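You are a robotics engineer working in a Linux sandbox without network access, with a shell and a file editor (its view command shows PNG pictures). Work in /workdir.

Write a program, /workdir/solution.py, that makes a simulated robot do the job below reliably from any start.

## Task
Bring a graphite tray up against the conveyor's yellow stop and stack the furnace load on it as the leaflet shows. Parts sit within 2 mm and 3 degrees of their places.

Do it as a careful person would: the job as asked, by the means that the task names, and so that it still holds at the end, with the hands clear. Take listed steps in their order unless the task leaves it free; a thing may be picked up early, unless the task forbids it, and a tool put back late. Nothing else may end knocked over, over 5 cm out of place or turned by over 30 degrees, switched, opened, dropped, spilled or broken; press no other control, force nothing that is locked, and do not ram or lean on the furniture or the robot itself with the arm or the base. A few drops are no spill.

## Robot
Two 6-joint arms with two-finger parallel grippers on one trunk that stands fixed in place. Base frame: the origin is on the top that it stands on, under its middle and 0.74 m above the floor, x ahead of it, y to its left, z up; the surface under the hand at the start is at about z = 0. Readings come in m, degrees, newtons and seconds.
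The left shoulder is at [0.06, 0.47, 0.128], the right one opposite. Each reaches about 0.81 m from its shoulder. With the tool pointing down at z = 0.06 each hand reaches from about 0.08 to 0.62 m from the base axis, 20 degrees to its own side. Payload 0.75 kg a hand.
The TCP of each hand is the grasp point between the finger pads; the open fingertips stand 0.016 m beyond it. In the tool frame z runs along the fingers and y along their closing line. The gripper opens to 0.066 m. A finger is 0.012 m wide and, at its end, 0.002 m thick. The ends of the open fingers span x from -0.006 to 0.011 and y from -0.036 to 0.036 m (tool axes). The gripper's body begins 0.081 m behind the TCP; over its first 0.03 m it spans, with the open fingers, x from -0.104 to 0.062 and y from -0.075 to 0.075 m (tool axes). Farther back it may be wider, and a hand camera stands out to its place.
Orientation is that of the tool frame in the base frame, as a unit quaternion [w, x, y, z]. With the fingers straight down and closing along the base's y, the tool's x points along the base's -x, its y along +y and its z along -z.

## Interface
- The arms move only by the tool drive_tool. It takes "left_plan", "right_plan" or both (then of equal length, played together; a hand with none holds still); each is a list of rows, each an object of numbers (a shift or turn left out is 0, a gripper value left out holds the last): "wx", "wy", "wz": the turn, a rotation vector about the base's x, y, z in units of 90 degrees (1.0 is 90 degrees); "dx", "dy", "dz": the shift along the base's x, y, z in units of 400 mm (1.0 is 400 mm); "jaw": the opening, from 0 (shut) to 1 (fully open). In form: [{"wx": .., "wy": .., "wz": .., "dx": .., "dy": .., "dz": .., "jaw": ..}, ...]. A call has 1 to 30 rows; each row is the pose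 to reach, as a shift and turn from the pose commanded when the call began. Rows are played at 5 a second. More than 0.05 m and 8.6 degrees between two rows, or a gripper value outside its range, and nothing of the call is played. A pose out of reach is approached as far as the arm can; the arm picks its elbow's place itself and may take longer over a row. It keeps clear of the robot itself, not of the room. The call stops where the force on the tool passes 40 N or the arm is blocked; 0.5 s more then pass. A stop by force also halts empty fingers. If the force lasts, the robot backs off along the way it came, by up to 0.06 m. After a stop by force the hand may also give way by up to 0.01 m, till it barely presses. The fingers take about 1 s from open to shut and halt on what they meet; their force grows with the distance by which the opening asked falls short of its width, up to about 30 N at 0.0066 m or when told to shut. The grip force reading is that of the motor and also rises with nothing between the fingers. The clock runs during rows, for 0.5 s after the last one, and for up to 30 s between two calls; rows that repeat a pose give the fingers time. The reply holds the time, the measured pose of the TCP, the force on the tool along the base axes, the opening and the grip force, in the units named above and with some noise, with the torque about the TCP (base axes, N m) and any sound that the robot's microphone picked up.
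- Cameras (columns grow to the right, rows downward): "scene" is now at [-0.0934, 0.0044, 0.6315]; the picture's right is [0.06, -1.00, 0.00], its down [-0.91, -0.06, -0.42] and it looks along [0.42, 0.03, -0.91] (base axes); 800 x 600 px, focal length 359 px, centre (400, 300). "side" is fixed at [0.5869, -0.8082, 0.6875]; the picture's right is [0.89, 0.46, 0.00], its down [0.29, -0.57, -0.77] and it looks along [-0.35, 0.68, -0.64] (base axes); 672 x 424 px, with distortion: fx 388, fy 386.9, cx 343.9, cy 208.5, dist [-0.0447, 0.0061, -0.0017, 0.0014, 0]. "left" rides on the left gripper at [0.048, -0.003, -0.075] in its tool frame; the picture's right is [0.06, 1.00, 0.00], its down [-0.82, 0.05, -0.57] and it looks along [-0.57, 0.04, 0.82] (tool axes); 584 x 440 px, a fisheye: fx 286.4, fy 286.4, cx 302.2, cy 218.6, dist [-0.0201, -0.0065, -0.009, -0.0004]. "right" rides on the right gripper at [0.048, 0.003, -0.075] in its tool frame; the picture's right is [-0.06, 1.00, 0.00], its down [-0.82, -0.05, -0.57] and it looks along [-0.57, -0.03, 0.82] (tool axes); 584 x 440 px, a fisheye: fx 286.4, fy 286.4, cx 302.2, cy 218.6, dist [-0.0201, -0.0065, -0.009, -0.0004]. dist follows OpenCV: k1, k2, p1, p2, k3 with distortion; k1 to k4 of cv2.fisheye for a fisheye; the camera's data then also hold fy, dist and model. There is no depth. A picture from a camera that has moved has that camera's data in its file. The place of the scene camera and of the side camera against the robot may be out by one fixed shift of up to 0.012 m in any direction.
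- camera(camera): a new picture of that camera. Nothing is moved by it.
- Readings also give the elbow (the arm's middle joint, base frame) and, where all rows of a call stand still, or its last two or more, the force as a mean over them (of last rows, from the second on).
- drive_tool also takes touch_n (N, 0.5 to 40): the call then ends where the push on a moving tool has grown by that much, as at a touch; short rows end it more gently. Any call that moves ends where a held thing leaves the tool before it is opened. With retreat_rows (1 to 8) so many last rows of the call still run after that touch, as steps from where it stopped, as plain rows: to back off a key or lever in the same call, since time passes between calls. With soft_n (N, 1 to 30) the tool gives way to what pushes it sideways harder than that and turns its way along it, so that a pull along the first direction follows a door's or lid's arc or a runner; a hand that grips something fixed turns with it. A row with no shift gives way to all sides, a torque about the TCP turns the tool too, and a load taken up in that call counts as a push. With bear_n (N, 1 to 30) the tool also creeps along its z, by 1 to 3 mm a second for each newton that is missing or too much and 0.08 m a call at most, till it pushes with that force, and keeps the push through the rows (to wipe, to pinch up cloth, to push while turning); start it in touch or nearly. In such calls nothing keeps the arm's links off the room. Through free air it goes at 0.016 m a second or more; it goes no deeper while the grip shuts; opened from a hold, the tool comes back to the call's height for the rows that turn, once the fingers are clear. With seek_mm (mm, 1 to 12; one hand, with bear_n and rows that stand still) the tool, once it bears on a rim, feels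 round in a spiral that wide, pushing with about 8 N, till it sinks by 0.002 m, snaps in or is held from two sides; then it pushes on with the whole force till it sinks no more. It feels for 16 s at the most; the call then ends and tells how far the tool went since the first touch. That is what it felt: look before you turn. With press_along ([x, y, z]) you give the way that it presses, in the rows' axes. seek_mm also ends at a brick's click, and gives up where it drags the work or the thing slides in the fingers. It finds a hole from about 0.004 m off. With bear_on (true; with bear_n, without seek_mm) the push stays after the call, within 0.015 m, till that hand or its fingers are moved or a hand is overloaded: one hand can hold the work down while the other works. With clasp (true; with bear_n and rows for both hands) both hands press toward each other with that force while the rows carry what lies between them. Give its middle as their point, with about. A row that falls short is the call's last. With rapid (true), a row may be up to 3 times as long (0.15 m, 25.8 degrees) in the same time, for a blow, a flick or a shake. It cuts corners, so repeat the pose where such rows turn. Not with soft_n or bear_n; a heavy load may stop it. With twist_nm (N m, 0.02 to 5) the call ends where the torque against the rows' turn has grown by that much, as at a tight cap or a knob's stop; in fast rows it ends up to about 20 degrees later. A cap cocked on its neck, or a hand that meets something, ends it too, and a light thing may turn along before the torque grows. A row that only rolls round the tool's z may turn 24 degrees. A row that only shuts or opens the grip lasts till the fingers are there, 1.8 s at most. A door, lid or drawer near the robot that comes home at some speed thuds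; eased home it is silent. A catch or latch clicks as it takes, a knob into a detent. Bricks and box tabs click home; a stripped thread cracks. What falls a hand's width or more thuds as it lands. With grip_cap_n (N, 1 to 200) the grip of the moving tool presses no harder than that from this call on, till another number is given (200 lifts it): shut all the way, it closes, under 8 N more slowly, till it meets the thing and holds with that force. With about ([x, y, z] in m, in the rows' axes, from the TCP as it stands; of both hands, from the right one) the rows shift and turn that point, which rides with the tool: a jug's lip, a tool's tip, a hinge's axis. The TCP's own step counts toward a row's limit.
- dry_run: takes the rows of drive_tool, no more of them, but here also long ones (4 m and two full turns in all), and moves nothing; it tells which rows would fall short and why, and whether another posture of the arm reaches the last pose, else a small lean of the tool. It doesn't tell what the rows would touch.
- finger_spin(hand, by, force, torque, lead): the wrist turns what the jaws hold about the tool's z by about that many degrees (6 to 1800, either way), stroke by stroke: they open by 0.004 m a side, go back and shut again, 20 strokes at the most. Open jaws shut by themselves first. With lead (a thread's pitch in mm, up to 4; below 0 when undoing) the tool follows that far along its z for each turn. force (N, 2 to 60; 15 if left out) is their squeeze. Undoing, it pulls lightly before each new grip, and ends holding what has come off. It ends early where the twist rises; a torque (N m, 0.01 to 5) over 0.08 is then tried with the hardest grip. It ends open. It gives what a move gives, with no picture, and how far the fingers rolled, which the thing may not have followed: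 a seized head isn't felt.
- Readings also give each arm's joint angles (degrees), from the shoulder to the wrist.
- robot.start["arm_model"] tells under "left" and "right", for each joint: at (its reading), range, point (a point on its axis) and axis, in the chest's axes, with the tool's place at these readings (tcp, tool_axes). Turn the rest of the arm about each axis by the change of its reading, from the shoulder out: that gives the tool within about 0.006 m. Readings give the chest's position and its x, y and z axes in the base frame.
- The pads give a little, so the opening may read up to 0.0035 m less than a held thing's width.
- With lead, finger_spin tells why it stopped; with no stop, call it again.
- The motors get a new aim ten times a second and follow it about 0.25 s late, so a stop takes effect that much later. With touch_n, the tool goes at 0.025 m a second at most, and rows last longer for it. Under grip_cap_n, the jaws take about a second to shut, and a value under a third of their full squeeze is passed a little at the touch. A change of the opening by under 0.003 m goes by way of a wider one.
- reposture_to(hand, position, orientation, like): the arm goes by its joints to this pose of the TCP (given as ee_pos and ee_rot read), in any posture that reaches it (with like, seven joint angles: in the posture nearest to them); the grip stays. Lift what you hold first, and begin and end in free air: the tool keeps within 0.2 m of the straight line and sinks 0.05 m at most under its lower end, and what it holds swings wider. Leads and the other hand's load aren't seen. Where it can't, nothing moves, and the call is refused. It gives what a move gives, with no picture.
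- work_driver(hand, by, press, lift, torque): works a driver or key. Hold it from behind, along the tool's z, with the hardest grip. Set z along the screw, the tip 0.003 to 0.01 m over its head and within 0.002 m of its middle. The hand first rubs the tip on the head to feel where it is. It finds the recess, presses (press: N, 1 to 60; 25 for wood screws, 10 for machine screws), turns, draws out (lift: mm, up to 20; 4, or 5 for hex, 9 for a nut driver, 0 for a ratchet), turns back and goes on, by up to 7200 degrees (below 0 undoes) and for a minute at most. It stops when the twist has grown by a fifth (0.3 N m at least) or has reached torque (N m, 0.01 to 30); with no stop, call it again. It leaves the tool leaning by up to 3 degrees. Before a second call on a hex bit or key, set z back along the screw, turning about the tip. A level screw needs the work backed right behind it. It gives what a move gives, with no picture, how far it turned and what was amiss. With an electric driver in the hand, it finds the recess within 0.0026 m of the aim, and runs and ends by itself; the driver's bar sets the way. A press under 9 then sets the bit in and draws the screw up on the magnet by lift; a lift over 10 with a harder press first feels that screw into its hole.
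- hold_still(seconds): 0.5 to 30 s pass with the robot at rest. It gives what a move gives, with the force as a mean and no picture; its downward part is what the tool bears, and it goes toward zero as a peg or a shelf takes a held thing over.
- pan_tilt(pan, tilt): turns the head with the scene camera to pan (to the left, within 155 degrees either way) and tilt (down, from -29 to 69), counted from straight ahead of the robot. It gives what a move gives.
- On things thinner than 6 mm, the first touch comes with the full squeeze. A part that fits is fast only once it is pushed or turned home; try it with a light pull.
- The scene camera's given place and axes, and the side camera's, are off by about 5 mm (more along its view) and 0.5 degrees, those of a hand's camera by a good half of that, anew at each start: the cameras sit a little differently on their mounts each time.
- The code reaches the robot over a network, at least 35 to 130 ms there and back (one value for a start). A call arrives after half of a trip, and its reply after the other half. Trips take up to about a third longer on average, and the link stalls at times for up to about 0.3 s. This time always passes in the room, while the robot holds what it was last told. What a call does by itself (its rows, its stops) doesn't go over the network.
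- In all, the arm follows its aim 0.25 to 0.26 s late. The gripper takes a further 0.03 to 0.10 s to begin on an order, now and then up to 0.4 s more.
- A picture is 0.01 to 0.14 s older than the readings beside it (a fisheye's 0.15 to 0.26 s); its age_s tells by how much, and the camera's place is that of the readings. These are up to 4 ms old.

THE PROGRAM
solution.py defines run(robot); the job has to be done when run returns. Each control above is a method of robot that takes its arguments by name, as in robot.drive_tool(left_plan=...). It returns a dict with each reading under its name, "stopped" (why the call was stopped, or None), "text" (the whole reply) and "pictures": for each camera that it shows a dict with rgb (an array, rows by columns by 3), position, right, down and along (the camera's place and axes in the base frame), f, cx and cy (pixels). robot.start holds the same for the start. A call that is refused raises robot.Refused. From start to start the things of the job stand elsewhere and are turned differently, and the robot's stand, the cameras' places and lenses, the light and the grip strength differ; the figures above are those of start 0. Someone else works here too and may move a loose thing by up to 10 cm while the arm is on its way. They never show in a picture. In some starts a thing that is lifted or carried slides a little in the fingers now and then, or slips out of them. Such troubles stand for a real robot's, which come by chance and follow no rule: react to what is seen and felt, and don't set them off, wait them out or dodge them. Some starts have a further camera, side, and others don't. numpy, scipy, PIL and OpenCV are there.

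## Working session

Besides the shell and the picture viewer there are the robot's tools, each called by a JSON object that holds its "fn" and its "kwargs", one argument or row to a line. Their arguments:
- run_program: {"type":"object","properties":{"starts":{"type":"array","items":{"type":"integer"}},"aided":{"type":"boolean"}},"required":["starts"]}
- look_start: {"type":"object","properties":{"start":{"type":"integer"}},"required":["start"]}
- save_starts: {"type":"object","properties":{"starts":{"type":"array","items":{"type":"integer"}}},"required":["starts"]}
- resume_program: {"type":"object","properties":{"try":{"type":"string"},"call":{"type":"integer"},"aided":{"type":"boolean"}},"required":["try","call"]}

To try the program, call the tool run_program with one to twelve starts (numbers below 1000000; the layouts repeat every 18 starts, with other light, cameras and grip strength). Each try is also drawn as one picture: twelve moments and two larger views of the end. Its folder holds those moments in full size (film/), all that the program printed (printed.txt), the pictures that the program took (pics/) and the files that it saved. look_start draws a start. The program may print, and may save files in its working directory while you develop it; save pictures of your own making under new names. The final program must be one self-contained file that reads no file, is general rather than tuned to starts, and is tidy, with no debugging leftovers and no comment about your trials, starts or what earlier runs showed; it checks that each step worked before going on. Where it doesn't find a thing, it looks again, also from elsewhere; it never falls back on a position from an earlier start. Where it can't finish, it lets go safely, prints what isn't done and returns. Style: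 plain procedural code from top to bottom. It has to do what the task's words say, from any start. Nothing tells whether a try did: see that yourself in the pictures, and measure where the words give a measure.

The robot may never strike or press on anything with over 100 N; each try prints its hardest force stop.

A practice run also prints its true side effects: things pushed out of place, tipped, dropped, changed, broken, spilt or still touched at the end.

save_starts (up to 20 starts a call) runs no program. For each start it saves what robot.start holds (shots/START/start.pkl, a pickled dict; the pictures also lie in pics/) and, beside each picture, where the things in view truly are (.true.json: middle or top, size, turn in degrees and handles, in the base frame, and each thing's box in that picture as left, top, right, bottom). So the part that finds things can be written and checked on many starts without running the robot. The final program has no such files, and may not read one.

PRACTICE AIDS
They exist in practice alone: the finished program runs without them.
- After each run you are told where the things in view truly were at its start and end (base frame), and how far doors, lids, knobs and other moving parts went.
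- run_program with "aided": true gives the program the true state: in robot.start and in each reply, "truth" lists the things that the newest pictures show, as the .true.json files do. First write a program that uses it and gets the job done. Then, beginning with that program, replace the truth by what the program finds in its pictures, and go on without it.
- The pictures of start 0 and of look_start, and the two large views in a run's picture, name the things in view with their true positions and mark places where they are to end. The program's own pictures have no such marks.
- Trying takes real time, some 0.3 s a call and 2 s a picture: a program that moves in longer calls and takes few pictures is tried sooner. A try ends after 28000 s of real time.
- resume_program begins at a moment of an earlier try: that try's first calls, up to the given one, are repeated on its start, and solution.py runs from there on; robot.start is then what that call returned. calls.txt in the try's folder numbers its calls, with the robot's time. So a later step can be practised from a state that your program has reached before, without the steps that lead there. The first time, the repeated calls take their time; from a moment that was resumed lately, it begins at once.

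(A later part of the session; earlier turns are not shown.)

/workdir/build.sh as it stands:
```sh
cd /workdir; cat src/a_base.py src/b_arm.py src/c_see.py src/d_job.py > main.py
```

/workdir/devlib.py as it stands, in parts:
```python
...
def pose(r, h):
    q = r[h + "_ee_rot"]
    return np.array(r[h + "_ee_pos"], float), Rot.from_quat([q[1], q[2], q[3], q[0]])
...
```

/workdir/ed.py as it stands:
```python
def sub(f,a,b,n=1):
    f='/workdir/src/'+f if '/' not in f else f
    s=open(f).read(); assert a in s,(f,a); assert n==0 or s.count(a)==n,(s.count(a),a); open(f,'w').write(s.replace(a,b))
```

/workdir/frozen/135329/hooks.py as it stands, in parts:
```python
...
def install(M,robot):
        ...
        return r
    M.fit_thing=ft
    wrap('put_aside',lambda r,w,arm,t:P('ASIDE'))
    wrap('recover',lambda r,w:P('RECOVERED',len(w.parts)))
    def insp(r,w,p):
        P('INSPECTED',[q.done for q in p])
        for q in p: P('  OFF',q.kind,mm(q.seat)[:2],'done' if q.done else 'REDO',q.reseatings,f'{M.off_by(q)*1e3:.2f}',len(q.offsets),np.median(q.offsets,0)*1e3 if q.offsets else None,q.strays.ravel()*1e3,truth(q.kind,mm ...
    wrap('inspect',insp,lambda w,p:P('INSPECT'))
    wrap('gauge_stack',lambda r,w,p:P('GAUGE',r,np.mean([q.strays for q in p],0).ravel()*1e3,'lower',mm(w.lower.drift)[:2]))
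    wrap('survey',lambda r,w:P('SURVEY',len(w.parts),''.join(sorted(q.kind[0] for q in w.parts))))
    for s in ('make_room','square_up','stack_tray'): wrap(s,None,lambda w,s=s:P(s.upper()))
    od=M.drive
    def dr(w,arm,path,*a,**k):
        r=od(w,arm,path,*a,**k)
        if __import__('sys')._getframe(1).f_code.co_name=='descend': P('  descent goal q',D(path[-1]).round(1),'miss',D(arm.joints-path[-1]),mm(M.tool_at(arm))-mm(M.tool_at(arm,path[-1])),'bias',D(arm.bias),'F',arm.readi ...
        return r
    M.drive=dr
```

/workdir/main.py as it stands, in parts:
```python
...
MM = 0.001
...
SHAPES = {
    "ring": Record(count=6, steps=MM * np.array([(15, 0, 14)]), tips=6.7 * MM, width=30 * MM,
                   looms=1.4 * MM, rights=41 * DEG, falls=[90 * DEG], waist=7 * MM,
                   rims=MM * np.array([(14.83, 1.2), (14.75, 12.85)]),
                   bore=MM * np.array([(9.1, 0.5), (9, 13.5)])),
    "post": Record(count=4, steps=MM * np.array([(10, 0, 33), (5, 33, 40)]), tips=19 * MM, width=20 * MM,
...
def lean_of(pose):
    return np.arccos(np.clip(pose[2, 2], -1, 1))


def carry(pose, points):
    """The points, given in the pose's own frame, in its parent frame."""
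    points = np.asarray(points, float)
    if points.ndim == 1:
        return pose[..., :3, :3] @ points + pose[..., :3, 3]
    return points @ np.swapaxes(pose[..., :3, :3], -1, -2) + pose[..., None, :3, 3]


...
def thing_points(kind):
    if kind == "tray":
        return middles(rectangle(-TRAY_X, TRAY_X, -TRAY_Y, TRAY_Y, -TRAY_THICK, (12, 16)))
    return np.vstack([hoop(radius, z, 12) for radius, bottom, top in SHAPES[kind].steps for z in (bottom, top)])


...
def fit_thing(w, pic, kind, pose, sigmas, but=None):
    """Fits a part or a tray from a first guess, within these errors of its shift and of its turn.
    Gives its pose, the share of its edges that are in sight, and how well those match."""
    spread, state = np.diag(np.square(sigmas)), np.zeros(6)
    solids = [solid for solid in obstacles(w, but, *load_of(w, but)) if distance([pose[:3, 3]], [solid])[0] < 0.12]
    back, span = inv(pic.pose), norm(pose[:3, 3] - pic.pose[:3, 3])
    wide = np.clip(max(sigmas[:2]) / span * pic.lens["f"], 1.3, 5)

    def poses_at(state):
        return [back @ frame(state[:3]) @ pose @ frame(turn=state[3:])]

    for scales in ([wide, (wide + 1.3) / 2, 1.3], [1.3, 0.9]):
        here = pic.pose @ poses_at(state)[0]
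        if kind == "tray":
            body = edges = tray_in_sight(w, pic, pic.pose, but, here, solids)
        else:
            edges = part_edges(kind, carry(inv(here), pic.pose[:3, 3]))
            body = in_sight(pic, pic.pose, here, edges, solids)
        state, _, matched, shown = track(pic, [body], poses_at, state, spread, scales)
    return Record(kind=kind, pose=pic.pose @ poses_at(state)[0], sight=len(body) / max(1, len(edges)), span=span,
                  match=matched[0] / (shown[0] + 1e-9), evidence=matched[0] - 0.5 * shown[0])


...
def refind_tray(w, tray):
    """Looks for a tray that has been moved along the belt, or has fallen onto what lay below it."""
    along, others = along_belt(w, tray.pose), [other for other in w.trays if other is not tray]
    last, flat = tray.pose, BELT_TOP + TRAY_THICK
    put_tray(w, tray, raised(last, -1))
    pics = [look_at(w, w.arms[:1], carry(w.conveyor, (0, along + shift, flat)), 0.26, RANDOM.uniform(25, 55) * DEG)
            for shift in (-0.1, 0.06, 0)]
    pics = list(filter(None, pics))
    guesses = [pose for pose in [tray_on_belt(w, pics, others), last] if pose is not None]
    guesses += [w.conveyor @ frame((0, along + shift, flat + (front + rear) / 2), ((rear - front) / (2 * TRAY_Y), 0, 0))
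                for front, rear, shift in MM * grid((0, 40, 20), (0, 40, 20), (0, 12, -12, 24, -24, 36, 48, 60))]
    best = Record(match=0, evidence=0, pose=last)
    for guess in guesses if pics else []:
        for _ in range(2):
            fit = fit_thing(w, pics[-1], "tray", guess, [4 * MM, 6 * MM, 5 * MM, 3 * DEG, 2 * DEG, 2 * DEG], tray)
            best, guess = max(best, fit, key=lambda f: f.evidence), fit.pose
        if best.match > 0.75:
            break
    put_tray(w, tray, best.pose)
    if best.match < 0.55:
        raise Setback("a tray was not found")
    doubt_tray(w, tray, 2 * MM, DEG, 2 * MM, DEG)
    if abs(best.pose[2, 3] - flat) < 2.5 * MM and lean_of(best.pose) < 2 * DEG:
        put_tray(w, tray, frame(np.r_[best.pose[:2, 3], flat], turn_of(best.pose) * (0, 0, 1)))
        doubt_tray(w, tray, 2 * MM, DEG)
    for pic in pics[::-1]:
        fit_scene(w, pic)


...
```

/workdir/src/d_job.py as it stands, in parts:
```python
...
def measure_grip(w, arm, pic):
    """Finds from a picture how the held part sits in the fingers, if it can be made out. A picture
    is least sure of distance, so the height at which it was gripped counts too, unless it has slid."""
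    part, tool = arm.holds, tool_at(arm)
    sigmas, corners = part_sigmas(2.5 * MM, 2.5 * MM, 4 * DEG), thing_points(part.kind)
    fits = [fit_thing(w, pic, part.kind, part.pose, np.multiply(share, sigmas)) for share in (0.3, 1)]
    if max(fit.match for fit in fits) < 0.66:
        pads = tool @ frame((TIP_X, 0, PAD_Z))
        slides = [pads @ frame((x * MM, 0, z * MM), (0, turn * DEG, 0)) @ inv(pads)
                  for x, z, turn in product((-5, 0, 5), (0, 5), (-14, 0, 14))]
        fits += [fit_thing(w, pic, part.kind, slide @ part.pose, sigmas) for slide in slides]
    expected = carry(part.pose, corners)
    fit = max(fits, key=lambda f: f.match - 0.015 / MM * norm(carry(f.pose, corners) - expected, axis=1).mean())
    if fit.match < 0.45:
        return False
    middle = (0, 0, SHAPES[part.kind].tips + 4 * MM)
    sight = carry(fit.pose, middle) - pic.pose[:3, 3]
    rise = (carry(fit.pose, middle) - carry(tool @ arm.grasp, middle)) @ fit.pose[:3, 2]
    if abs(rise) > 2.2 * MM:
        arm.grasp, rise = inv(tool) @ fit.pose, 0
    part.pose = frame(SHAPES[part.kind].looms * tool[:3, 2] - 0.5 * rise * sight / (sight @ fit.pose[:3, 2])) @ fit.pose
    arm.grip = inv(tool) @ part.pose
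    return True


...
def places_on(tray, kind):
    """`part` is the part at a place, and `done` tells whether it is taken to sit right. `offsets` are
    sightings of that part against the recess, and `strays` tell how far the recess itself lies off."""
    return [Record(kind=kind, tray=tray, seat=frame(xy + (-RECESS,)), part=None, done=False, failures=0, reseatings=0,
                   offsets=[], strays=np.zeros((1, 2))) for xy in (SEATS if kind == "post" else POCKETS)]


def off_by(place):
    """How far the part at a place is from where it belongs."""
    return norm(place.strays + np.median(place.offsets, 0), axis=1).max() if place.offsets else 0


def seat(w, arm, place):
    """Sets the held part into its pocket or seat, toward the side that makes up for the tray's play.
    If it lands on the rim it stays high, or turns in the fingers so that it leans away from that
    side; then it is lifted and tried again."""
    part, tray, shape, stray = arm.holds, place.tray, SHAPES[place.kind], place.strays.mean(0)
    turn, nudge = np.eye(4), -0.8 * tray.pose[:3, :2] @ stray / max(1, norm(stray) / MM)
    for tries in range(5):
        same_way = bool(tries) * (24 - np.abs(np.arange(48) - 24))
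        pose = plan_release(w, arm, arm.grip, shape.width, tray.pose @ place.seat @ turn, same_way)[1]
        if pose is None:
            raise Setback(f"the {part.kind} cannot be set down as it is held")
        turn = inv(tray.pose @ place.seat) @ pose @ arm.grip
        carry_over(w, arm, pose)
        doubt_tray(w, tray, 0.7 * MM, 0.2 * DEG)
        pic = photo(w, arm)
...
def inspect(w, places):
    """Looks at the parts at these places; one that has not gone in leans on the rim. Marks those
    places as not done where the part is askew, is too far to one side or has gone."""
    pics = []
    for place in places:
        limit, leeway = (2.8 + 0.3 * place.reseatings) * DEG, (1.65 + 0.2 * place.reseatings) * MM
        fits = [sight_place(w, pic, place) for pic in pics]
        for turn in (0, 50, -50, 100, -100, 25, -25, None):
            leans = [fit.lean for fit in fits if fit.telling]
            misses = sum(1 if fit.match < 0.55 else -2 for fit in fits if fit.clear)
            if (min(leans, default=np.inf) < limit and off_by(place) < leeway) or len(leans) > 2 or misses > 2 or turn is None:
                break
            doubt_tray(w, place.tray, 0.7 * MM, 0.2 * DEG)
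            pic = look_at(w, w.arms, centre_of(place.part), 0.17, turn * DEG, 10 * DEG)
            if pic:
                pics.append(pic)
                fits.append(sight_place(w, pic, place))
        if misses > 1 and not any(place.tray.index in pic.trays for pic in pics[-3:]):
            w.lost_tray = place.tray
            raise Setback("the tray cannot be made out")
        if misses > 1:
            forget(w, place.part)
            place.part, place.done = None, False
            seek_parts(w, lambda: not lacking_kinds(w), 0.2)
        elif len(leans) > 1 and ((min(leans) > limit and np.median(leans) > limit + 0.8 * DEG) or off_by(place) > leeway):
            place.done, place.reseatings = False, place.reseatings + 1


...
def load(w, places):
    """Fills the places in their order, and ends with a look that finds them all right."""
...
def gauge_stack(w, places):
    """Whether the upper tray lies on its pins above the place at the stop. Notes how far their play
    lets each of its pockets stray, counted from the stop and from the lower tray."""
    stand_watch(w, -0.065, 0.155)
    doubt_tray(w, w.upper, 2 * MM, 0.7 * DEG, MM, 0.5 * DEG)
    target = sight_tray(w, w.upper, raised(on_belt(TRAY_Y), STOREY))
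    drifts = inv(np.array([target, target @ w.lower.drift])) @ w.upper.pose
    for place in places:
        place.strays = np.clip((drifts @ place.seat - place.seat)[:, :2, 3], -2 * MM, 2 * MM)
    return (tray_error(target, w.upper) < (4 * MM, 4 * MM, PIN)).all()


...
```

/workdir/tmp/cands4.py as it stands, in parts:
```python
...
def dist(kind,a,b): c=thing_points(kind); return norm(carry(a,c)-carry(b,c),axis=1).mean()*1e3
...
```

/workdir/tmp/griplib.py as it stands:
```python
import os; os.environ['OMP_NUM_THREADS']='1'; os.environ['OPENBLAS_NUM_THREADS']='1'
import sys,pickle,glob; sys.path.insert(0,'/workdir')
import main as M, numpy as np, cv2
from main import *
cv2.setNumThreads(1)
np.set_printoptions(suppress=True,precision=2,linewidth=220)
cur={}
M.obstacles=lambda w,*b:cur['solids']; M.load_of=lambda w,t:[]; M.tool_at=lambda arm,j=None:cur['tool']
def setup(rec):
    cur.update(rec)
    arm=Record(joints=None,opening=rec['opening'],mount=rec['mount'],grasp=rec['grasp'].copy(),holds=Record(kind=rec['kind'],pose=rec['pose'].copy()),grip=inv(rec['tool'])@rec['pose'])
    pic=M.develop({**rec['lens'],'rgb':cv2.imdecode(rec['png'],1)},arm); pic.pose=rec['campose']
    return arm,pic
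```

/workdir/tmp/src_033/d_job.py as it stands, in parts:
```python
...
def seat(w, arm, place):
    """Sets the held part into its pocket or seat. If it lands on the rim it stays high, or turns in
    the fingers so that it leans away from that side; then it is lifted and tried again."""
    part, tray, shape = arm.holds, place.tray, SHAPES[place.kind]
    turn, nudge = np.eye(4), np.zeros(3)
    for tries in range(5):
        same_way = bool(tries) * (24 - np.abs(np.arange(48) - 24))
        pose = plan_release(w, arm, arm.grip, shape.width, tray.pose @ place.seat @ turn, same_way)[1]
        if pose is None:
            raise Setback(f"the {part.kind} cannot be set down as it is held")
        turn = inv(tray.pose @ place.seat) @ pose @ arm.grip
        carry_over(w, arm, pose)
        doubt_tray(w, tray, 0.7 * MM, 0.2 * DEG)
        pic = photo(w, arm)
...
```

```bash
cd /workdir && cat >> tmp/land.py <<'EOF'
print('--- radial (outward) / tangential')
for kind in ('ring','post','bush'):
  for a in ('left','right'):
    v=np.array([r[2] for r in rows if r[0]==kind and r[1]==a])
    u=v[:,:2]+(300,29)-(60,470 if a=='left' else -470); reach=np.linalg.norm(u,axis=1); u/=reach[:,None]; t=u[:,::-1]*(-1,1)
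    rt=lambda x:np.c_[(x*u).sum(1),(x*t).sum(1)]
    nu,miss,off=rt(v[:,2:4]),rt(v[:,4:6]),rt(v[:,10:12])
    for name,m in (('tilt<7',v[:,9]<7),('tilt>=7',v[:,9]>=7)):
        if m.sum()>3: print(kind,a,name,m.sum(),'nudge',nu[m].mean(0),'miss',miss[m].mean(0),'z',v[m,6].mean().round(2),'off',off[m].mean(0),'rest',(off-nu-miss)[m].mean(0),(off-nu-miss)[m].std(0))
    if kind=='bush':
        for k in (0,1):
            X=np.c_[nu[:,k],v[:,6],np.ones(len(v))]; c=np.linalg.lstsq(X,off[:,k],rcond=None)[0]; print('   off on nudge,z,1','rt'[k],c,(off[:,k]-X@c).std().round(2),'| miss',np.linalg.lstsq(X,miss[:,k],rcond=None)[0])
EOF
python3 tmp/land.py 034 035 | sed -n '/^---/,$p'
```

```text
--- radial (outward) / tangential
ring left tilt<7 6 nudge [0. 0.] miss [-0.45 -0.07] z -0.42 off [-0.28 -0.05] rest [0.18 0.02] [0.28 0.18]
ring left tilt>=7 4 nudge [0. 0.] miss [-0.37 -0.01] z -0.75 off [-0.41 -0.14] rest [-0.05 -0.13] [0.35 0.09]
ring right tilt<7 51 nudge [0. 0.] miss [-0.56 -0.1 ] z -0.49 off [-0.19 -0.09] rest [0.38 0.01] [0.49 0.43]
ring right tilt>=7 76 nudge [0. 0.] miss [-0.42 -0.05] z -0.5 off [-0.04 -0.1 ] rest [ 0.38 -0.05] [0.52 0.29]
post left tilt<7 23 nudge [0. 0.] miss [-0.46 -0.06] z -0.52 off [-0.48  0.36] rest [-0.02  0.42] [0.39 0.28]
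post left tilt>=7 4 nudge [0. 0.] miss [-0.08 -0.14] z -0.17 off [-0.07 -0.01] rest [0.01 0.13] [0.51 0.13]
post right tilt<7 30 nudge [0. 0.] miss [-0.3   0.07] z 0.11 off [0.16 0.04] rest [ 0.45 -0.02] [0.34 0.25]
post right tilt>=7 42 nudge [0. 0.] miss [-0.02  0.01] z -0.0 off [0.37 0.04] rest [0.4  0.04] [0.4  0.41]
bush left tilt<7 42 nudge [ 0.38 -0.06] miss [-0.36  0.05] z -0.82 off [-0.64 -0.02] rest [-0.67 -0.01] [0.6  0.31]
bush left tilt>=7 7 nudge [ 0.28 -0.12] miss [-0.41  0.21] z -0.31 off [-0.56 -0.03] rest [-0.43 -0.13] [0.57 0.31]
   off on nudge,z,1 r [ 0.26  0.33 -0.48] 0.47 | miss [ 0.1   0.08 -0.35]
   off on nudge,z,1 t [0.03 0.12 0.07] 0.32 | miss [-0.54  0.12  0.12]
bush right tilt<7 49 nudge [-0.04 -0.22] miss [-0.08  0.1 ] z -0.1 off [ 0.08 -0.08] rest [0.2  0.04] [0.53 0.33]
bush right tilt>=7 75 nudge [-0.06 -0.11] miss [-0.01 -0.02] z -0.21 off [-0.03 -0.1 ] rest [0.04 0.04] [0.52 0.4 ]
   off on nudge,z,1 r [0.41 0.42 0.11] 0.43 | miss [-0.18  0.11 -0.02]
   off on nudge,z,1 t [ 0.51 -0.15 -0.04] 0.4 | miss [-0.07  0.02  0.02]
```

```bash
cd /workdir && cat > tmp/land2.py <<'EOF'
import glob,re,sys,numpy as np
np.set_printoptions(suppress=True,precision=2,linewidth=200)
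num=lambda s:np.array([float(x) for x in re.findall(r'-?\d+\.?\d*',s)])
for f in sorted(sum((glob.glob(f'runs/{n}_*/log.txt') for n in sys.argv[1:]),[])):
    pend={}; low=None; out={'left':[],'right':[]}
    for l in open(f):
        b=re.findall(r'\[([^\[\]]*)\]',l)
        if 'PICK' in l: arm=l.split()[3]; low=None
        elif 'LOWERED bush' in l: low=num(b[1])
        elif '  sight bush' in l and low is not None: pend[tuple(num(b[1]))]=(arm,low); low=None
        elif '  OFF bush' in l and 'None [' not in l and tuple(num(b[1])) in pend:
            a,lo=pend.pop(tuple(num(b[1]))); u=num(b[1])+(300,29)-(60,470 if a=='left' else -470); u/=np.linalg.norm(u)
            out[a].append(f"{num(b[2])@u:+.1f}/{lo[2]:+.1f}")
    print(f[14:17],'L',*out['left'],'  R',*out['right'])
EOF
python3 tmp/land2.py 034 035
```

```text
100 L -1.2/-1.4 -0.7/-0.7   R +0.8/+0.3 -0.5/-0.3 +0.9/+0.5 -0.4/-0.9
101 L -1.4/-0.6   R +0.1/-0.6 +0.3/-0.1 +0.2/-0.4 +0.8/+0.4 +0.1/+0.4
102 L -0.8/+0.2   R -0.5/-0.8 -0.9/-0.7 -0.5/-0.8 +0.0/-1.1 -0.7/-0.9
103 L -0.7/-1.2   R +0.3/+0.2 +0.3/-0.4 +0.2/-0.1 +1.1/+0.4 -1.0/-0.2
104 L -1.3/-0.1 +0.3/-0.3   R -0.8/-0.6 -0.1/-0.7 -0.7/-0.8 -0.6/-1.2 -0.1/+0.9
105 L   R -0.6/+0.0 -0.3/+0.0 -0.3/-0.6 -0.4/-0.7 +0.0/+0.3 +0.1/+0.0
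106 L -1.0/+0.3 -1.6/-0.7 -0.8/-1.7 -0.9/-0.9 -1.7/-0.7 +0.1/-0.4 -1.4/-1.0 -0.3/-1.1   R +0.5/+0.4 -0.1/-0.3 -0.2/+0.0 +0.2/+0.4 -0.2/+0.9 -0.5/-0.4 +0.0/+0.5 -0.3/-0.6
107 L   R -0.3/+0.2 +0.1/+0.1 +0.7/+0.2 -0.7/-1.3 +1.6/+0.2 -0.0/-1.2
108 L   R -0.1/-0.0 +0.7/+0.6 -0.1/-0.1 -0.6/-0.7 +0.5/-0.2 +0.4/-0.4
109 L +0.8/+0.8   R +0.2/-1.1 +0.5/-0.5 -0.9/-1.8 -0.0/-0.6 -0.1/-0.4
110 L -0.6/-0.1   R -0.6/-0.4 +0.8/+1.4 +0.2/-0.8 +0.0/+0.5 -0.1/-0.3
111 L -0.6/-0.4   R +0.7/+0.3 +0.4/+0.4 -0.5/-0.0 +1.1/-0.7 -0.2/-0.8
112 L -0.9/-1.8   R +0.5/+0.4 +0.1/+0.0 -0.5/-0.8 -0.7/-0.5 +1.0/+0.8
113 L -0.7/-0.8 -0.7/-0.8   R +0.8/+0.9 +0.2/+1.2 +0.3/+0.3 -0.4/-0.6
114 L -0.5/-1.1 -0.7/+0.3 -0.7/-1.1 -0.3/-1.1   R +0.2/-0.1 -1.3/-0.1 -0.0/-0.5 -0.2/+0.7
115 L   R -0.1/+0.6 -0.8/-1.0 +0.3/-0.4 -0.5/-0.6 -0.2/+1.0 -0.5/-1.0
116 L   R +1.0/-0.4 -0.0/-1.1 -0.6/-0.3 +0.4/-0.1 +0.6/-0.2 -0.8/-1.9
117 L -0.4/-0.9 -0.5/-1.1 -0.4/-1.2 -0.5/-1.1 -0.6/-0.8 -0.2/-1.2 -0.3/-0.5   R +0.2/+0.1 -0.0/+0.3 +0.4/+0.9 -0.9/-0.6 +0.4/+0.1
118 L -0.0/+0.0 -0.3/-0.7   R -0.4/+0.4 -0.0/-0.8 +0.5/+0.9 +0.4/+1.2
119 L -0.4/-1.3 -0.4/-1.2 -0.9/-1.6 -1.2/-1.5 -0.2/-0.3 +0.5/-0.6 -1.3/-1.8 -1.0/-0.9 -1.6/-1.2 -0.0/-0.4   R +0.4/+0.1 +0.6/+0.1 -1.0/-0.6 -0.1/-1.0 +0.1/-0.7
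120 L -0.8/-1.6   R +0.4/+0.6 -0.7/-0.2 +0.5/-1.0 +0.9/-0.4 -0.4/-0.4
121 L -0.7/-0.7   R +0.1/+0.4 +0.7/+0.7 -0.6/+0.1 +0.0/-0.5 -0.5/-1.1
122 L -0.6/-0.0   R +0.1/-1.2 -0.3/-0.7 -0.5/-0.9 +0.9/+1.5 +0.4/+0.0
124 L -0.7/+0.1 +0.0/+0.5   R +0.7/+0.6 -0.2/-0.2 +0.1/-0.4 +0.3/+0.8 +0.3/-0.7
```

```bash
cd /workdir && cp -r src tmp/src_035 && cat ed.py && cat > tmp/e21.py <<'EOF'
import sys; sys.path.insert(0,'/workdir')
from ed import sub
sub('c_see.py','''    Gives its pose, the share of its edges that are in sight, and how well those match."""''',
'''    Gives its pose, the share and the length of its edges that are in sight, and how well those match."""''')
sub('c_see.py','''match=matched[0] / (shown[0] + 1e-9), evidence=matched[0] - 0.5 * shown[0])''','''shown=shown[0], match=matched[0] / (shown[0] + 1e-9))''')
sub('c_see.py','''best = Record(match=0, evidence=0, pose=last)''','''best = Record(match=0, shown=0, pose=last)''')
sub('c_see.py','''max(best, fit, key=lambda f: f.evidence)''','''max(best, fit, key=lambda f: (f.match - 0.5) * f.shown)''')
sub('d_job.py','''    if max(fit.match for fit in fits) < 0.66:''','''    if max(fit.match for fit in fits) < 0.72:''')
sub('d_job.py','''    expected = carry(part.pose, corners)
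    fit = max(fits, key=lambda f: f.match - 0.015 / MM * norm(carry(f.pose, corners) - expected, axis=1).mean())
''','''    expected, ample = carry(part.pose, corners), 0.8 * max(fit.shown for fit in fits) + 1e-9
    doubts = [0.05 * (i > 1) + 0.015 / MM * norm(carry(fit.pose, corners) - expected, axis=1).mean() for i, fit in enumerate(fits)]
    fit = fits[np.argmax([fit.match * min(1, fit.shown / ample) - doubt for fit, doubt in zip(fits, doubts)])]
''')
sub('d_job.py','''    sightings of that part against the recess, and `strays` tell how far the recess itself lies off."""''',
'''    sightings of that part against the recess, and `stray` tells how far the recess itself lies off."""''')
sub('d_job.py','''offsets=[], strays=np.zeros((1, 2)))''','''offsets=[], stray=np.zeros(2))''')
sub('d_job.py','''norm(place.strays + np.median(place.offsets, 0), axis=1).max() if''','''norm(place.stray + np.median(place.offsets, 0)) if''')
sub('d_job.py','''    part, tray, shape, stray = arm.holds, place.tray, SHAPES[place.kind], place.strays.mean(0)
    turn, nudge = np.eye(4), -0.8 * tray.pose[:3, :2] @ stray / max(1, norm(stray) / MM)
''','''    part, tray, shape = arm.holds, place.tray, SHAPES[place.kind]
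    turn, nudge = np.eye(4), -0.8 * tray.pose[:3, :2] @ place.stray / max(1, norm(place.stray) / MM)
''')
sub('d_job.py','''(1.65 + 0.2 * place.reseatings) * MM''','''(1.75 + 0.35 * place.reseatings) * MM''')
sub('d_job.py','''    """Whether the upper tray lies on its pins above the place at the stop. Notes how far their play
    lets each of its pockets stray, counted from the stop and from the lower tray."""''',
'''    """Whether the upper tray lies on its pins above the place at the stop. Notes how far their play
    lets each of its pockets stray from the one below it."""''')
sub('d_job.py','''    drifts = inv(np.array([target, target @ w.lower.drift])) @ w.upper.pose
    for place in places:
        place.strays = np.clip((drifts @ place.seat - place.seat)[:, :2, 3], -2 * MM, 2 * MM)
''','''    drift = inv(target @ w.lower.drift) @ w.upper.pose
    for place in places:
        place.stray = np.clip((drift @ place.seat - place.seat)[:2, 3], -1.8 * MM, 1.8 * MM)
''')
EOF
python3 tmp/e21.py && sed -i 's/q\.strays\.ravel()/q.stray/; s/np.mean(\[q.strays for q in p\],0).ravel()/np.mean([q.stray for q in p],0)/' hooks.py && sh build.sh && grep -n "strays\|evidence=" main.py hooks.py; awk 'length>128' main.py
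```

```text
def sub(f,a,b,n=1):
    f='/workdir/src/'+f if '/' not in f else f
    s=open(f).read(); assert a in s,(f,a); assert n==0 or s.count(a)==n,(s.count(a),a); open(f,'w').write(s.replace(a,b))
main.py:1788:    """Takes a part to the place, or else does what has to come first: clears the conveyor of strays,
    doubts = [0.05 * (i > 1) + 0.015 / MM * norm(carry(fit.pose, corners) - expected, axis=1).mean() for i, fit in enumerate(fits)]
```

```bash
cd /workdir && cat > tmp/e22.py <<'EOF'
import sys; sys.path.insert(0,'/workdir')
from ed import sub
sub('d_job.py','''    expected, ample = carry(part.pose, corners), 0.8 * max(fit.shown for fit in fits) + 1e-9
    doubts = [0.05 * (i > 1) + 0.015 / MM * norm(carry(fit.pose, corners) - expected, axis=1).mean() for i, fit in enumerate(fits)]
    fit = fits[np.argmax([fit.match * min(1, fit.shown / ample) - doubt for fit, doubt in zip(fits, doubts)])]
''','''    ample = 0.8 * max(fit.shown for fit in fits) + 1e-9
    for index, fit in enumerate(fits):
        moved = norm(carry(fit.pose, corners) - carry(part.pose, corners), axis=1).mean()
        fit.score = fit.match * min(1, fit.shown / ample) - 0.015 * moved / MM - 0.05 * (index > 1)
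    fit = max(fits, key=lambda fit: fit.score)
''')
sub('d_job.py','''    """Finds from a picture how the held part sits in the fingers, if it can be made out. A picture
    is least sure of distance, so the height at which it was gripped counts too, unless it has slid."""''',
'''    """Finds from a picture how the held part sits in the fingers, if it can be made out. A fit counts
    for less if it hides some of its own edges or has moved far. A picture is least sure of distance,
    so the height at which the part was gripped counts too, unless it has slid."""''')
EOF
python3 tmp/e22.py && sh build.sh && awk 'length>128' main.py; python3 tmp/unused.py; cat > tmp/regrip.py <<'EOF'
from griplib import *
bad=0;n=0
for f in ('035_start117','034_start106','034_start100','035_start121'):
  for rec in pickle.load(open(f'tmp/grips/{f}.pkl','rb')):
    arm,pic=setup(rec); ok=M.measure_grip(None,arm,pic); n+=1
    t=rec['truth'] and rec['truth']['tilt']; l=np.degrees(lean_of(arm.holds.pose))
    if not ok or t is not None and abs(l-t)>4: print(f,rec['n'],ok,round(l),t,'was',round(np.degrees(lean_of(rec['after']))))
print(n)
EOF
python3 tmp/regrip.py; sh mk.sh expfull.py
```

```text
unused def run
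attrs never read {None}
035_start117 462 True 15 8 was 8
035_start117 634 True 1 16 was 1
035_start117 781 True 2 14 was 2
035_start117 798 True 0 14 was 2
034_start106 601 True 1 15 was 13
034_start106 644 True 14 2 was 14
034_start106 647 True 2 15 was 13
034_start100 470 True 5 14 was 14
292
```

```bash
cd /workdir && cat > tmp/cands5.py <<'EOF'
from griplib import *
for run,n in (('034_start106',601),('034_start106',647),('034_start106',644),('034_start100',470),('035_start117',462),('035_start117',634),('035_start117',781)):
    r=[r for r in pickle.load(open(f'tmp/cands/{run}.pkl','rb')) if r['n']==n][0]
    c=thing_points(r['kind']); S=0.8*max(f.shown for f in r['fits']); rows=[]
    for i,f in enumerate(r['fits']):
        d=norm(carry(f.pose,c)-carry(r['pose'],c),axis=1).mean()*1e3
        rows.append((f.match*min(1,f.shown/S)-0.015*d-0.05*(i>1),i,f.match,f.shown,d,np.degrees(lean_of(f.pose)),(inv(r['tool'])@f.pose)[[0,2],3]*1e3))
    print(run,n,'true tilt',r['truth']['tilt'],'start',(inv(r['tool'])@r['pose'])[[0,2],3]*1e3)
    for x in rows[:2]+sorted(rows[2:],key=lambda x:-x[0])[:3]: print('   sc %.2f #%d m %.2f shown %.0f d %.1f tilt %.0f'%x[:6],x[6])
EOF
python3 tmp/cands5.py
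```

```text
034_start106 601 true tilt 15 start [ 3.78 27.57]
   sc 0.50 #0 m 0.64 shown 63 d 0.7 tilt 1 [ 3.01 27.49]
   sc 0.50 #1 m 0.70 shown 64 d 4.3 tilt 13 [ 2.15 24.07]
   sc 0.46 #7 m 0.65 shown 64 d 0.9 tilt 1 [ 2.91 27.67]
   sc 0.46 #12 m 0.69 shown 66 d 4.3 tilt 13 [ 2.12 24.11]
   sc 0.45 #11 m 0.69 shown 66 d 4.7 tilt 14 [ 2.1  23.72]
034_start106 647 true tilt 15 start [ 2.52 27.96]
   sc 0.46 #0 m 0.62 shown 61 d 1.0 tilt 2 [ 1.58 28.07]
   sc 0.44 #1 m 0.67 shown 59 d 4.1 tilt 13 [ 0.85 24.69]
   sc 0.40 #12 m 0.65 shown 62 d 4.1 tilt 13 [ 0.75 24.78]
   sc 0.40 #10 m 0.60 shown 61 d 1.1 tilt 4 [ 1.61 27.93]
   sc 0.39 #6 m 0.59 shown 61 d 1.2 tilt 3 [ 1.34 28.3 ]
034_start106 644 true tilt 2 start [ 0.55 25.85]
   sc 0.57 #0 m 0.59 shown 61 d 1.2 tilt 1 [ 0.48 24.67]
   sc 0.57 #1 m 0.60 shown 60 d 2.1 tilt 2 [ 0.76 23.85]
   sc 0.60 #7 m 0.69 shown 62 d 3.0 tilt 14 [ 2.52 27.06]
   sc 0.55 #13 m 0.63 shown 63 d 2.1 tilt 4 [ 1.56 24.08]
   sc 0.53 #8 m 0.62 shown 60 d 2.6 tilt 3 [ 0.58 23.36]
034_start100 470 true tilt 14 start [-5.32 28.98]
   sc 0.42 #0 m 0.50 shown 64 d 2.5 tilt 2 [-7.19 30.65]
   sc 0.42 #1 m 0.53 shown 64 d 4.3 tilt 1 [-8.08 32.35]
   sc 0.44 #16 m 0.57 shown 67 d 4.0 tilt 5 [-0.81 29.59]
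   sc 0.42 #13 m 0.64 shown 63 d 6.8 tilt 14 [ 1.34 24.96]
   sc 0.42 #15 m 0.56 shown 67 d 4.0 tilt 5 [-0.93 29.59]
035_start117 462 true tilt 8 start [-1.42 29.42]
   sc 0.27 #0 m 0.39 shown 59 d 2.1 tilt 2 [-0.14 27.56]
   sc 0.45 #1 m 0.66 shown 63 d 7.3 tilt 8 [ 4.11 23.62]
   sc 0.46 #7 m 0.63 shown 68 d 4.1 tilt 15 [ 3.66 29.07]
   sc 0.45 #13 m 0.64 shown 65 d 4.2 tilt 15 [ 3.79 28.81]
   sc 0.45 #12 m 0.64 shown 65 d 4.4 tilt 15 [ 3.87 27.97]
035_start117 634 true tilt 16 start [-4.7  28.74]
   sc 0.40 #0 m 0.51 shown 56 d 0.8 tilt 1 [-5.59 28.76]
   sc 0.38 #1 m 0.51 shown 55 d 0.9 tilt 1 [-5.76 28.79]
   sc 0.41 #15 m 0.60 shown 69 d 8.5 tilt 1 [ 1.5  23.11]
   sc 0.40 #16 m 0.57 shown 69 d 7.2 tilt 3 [ 1.24 24.57]
   sc 0.34 #6 m 0.51 shown 56 d 1.1 tilt 1 [-5.83 29.24]
035_start117 781 true tilt 14 start [ 1.97 29.69]
   sc 0.52 #0 m 0.69 shown 59 d 0.8 tilt 2 [ 1.79 29.04]
   sc 0.46 #1 m 0.71 shown 57 d 4.5 tilt 11 [ 0.97 25.81]
   sc 0.46 #7 m 0.68 shown 59 d 0.9 tilt 4 [ 1.83 28.96]
   sc 0.46 #6 m 0.67 shown 59 d 0.8 tilt 3 [ 1.64 29.16]
   sc 0.46 #10 m 0.66 shown 61 d 1.2 tilt 4 [ 1.96 28.67]
```

```bash
cd /workdir && python3 - <<'EOF'
s=open('tmp/cands4.py').read()
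s=s[:s.index('def ch(')]+'''
C=[r for r in R if r['truth'] is not None and abs(np.degrees(lean_of(r['pose']))-r['truth']['tilt'])>5]
for r in C: r['d']=[dist(r['kind'],f.pose,r['pose']) for f in r['fits']]
print(len(C))
def ch(fits,d,gate,floor,b,c):
    n=len(fits) if max(f.match for f in fits[:2])<gate else 2
    S=fits[0].shown+1e-9
    return max(range(n),key=lambda i:fits[i].match*min(1,fits[i].shown/(floor*S))-b*d[i]-c*(i>1))
bad=lambda e:e[0]>1.6 or e[1]>6
for gate in (0.66,0.72):
  for floor in (0.9,1):
    for b,c in ((0.015,0.03),(0.015,0.06),(0.01,0.03),(0.01,0.06),(0.01,0.08),(0.006,0.06),(0.006,0.09)):
        a=[r for r in A if bad(r['e'][ch(r['fits'],r['d'],gate,floor,b,c)])]
        s=[r for r in B if bad(r['e2'][ch(r['fits2'],r['d2'],gate,floor,b,c)])]
        k=[r for r in C if abs(np.degrees(lean_of(r['fits'][ch(r['fits'],r['d'],gate,floor,b,c)].pose))-r['truth']['tilt'])>4]
        print(gate,floor,b,c,'false',len(a),'missed slides',len(s),'missed real',len(k))
'''
open('tmp/cands6.py','w').write(s)
EOF
python3 tmp/cands6.py
```

```text
1184 463
23
0.66 0.9 0.015 0.03 false 1 missed slides 21 missed real 7
0.66 0.9 0.015 0.06 false 1 missed slides 22 missed real 7
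0.66 0.9 0.01 0.03 false 1 missed slides 18 missed real 7
0.66 0.9 0.01 0.06 false 1 missed slides 17 missed real 7
0.66 0.9 0.01 0.08 false 1 missed slides 22 missed real 7
0.66 0.9 0.006 0.06 false 1 missed slides 18 missed real 7
0.66 0.9 0.006 0.09 false 0 missed slides 23 missed real 7
0.66 1 0.015 0.03 false 1 missed slides 25 missed real 9
0.66 1 0.015 0.06 false 1 missed slides 26 missed real 9
0.66 1 0.01 0.03 false 1 missed slides 24 missed real 8
0.66 1 0.01 0.06 false 1 missed slides 25 missed real 8
0.66 1 0.01 0.08 false 1 missed slides 30 missed real 9
0.66 1 0.006 0.06 false 1 missed slides 24 missed real 7
0.66 1 0.006 0.09 false 1 missed slides 29 missed real 8
0.72 0.9 0.015 0.03 false 1 missed slides 17 missed real 7
0.72 0.9 0.015 0.06 false 1 missed slides 18 missed real 7
0.72 0.9 0.01 0.03 false 1 missed slides 14 missed real 7
0.72 0.9 0.01 0.06 false 1 missed slides 13 missed real 7
0.72 0.9 0.01 0.08 false 1 missed slides 18 missed real 7
0.72 0.9 0.006 0.06 false 1 missed slides 14 missed real 7
0.72 0.9 0.006 0.09 false 0 missed slides 19 missed real 7
0.72 1 0.015 0.03 false 1 missed slides 20 missed real 9
0.72 1 0.015 0.06 false 1 missed slides 23 missed real 9
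0.72 1 0.01 0.03 false 1 missed slides 19 missed real 8
0.72 1 0.01 0.06 false 1 missed slides 22 missed real 8
0.72 1 0.01 0.08 false 1 missed slides 27 missed real 9
0.72 1 0.006 0.06 false 1 missed slides 21 missed real 7
0.72 1 0.006 0.09 false 1 missed slides 27 missed real 8
```

```bash
cd /workdir && cat >> tmp/cands6.py <<'EOF'
print('----')
for r in C:
    i=ch(r['fits'],r['d'],0.72,0.9,0.01,0.05); f=r['fits'][i]
    if abs(np.degrees(lean_of(f.pose))-r['truth']['tilt'])>4: print(r['run'],r['n'],r['kind'],r['line'],'start',round(np.degrees(lean_of(r['pose']))),'true',r['truth']['tilt'],'chosen',i,round(np.degrees(lean_of(f.pose))),round(f.match,2),'old',round(np.degrees(lean_of(r['after']))))
EOF
python3 tmp/cands6.py | sed -n '/^----/,$p'
cat > tmp/e23.py <<'EOF'
import sys; sys.path.insert(0,'/workdir')
from ed import sub
sub('d_job.py','''    ample = 0.8 * max(fit.shown for fit in fits) + 1e-9
''','')
sub('d_job.py','''fit.match * min(1, fit.shown / ample) - 0.015 * moved / MM - 0.05 * (index > 1)''','''fit.match * min(1, 1.1 * fit.shown / (fits[0].shown + 1e-9)) - 0.01 * moved / MM - 0.05 * (index > 1)''')
EOF
python3 tmp/e23.py; sh build.sh; awk 'length>128' main.py; sh mk.sh expfull.py
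```

```text
----
035_start115 219 ring 1720 start 1 true 14 chosen 0 1 0.62 old 3
035_start115 224 ring 1726 start 1 true 9 chosen 0 0 0.77 old 0
035_start117 634 bush 1720 start 0 true 16 chosen 0 1 0.51 old 1
035_start117 639 bush 1726 start 1 true 18 chosen 0 2 0.63 old 2
035_start117 781 bush 1720 start 1 true 14 chosen 0 2 0.69 old 2
035_start117 798 bush 1720 start 1 true 14 chosen 0 1 0.56 old 2
035_start117 808 bush 1726 start 1 true 16 chosen 0 1 0.6 old 1
```

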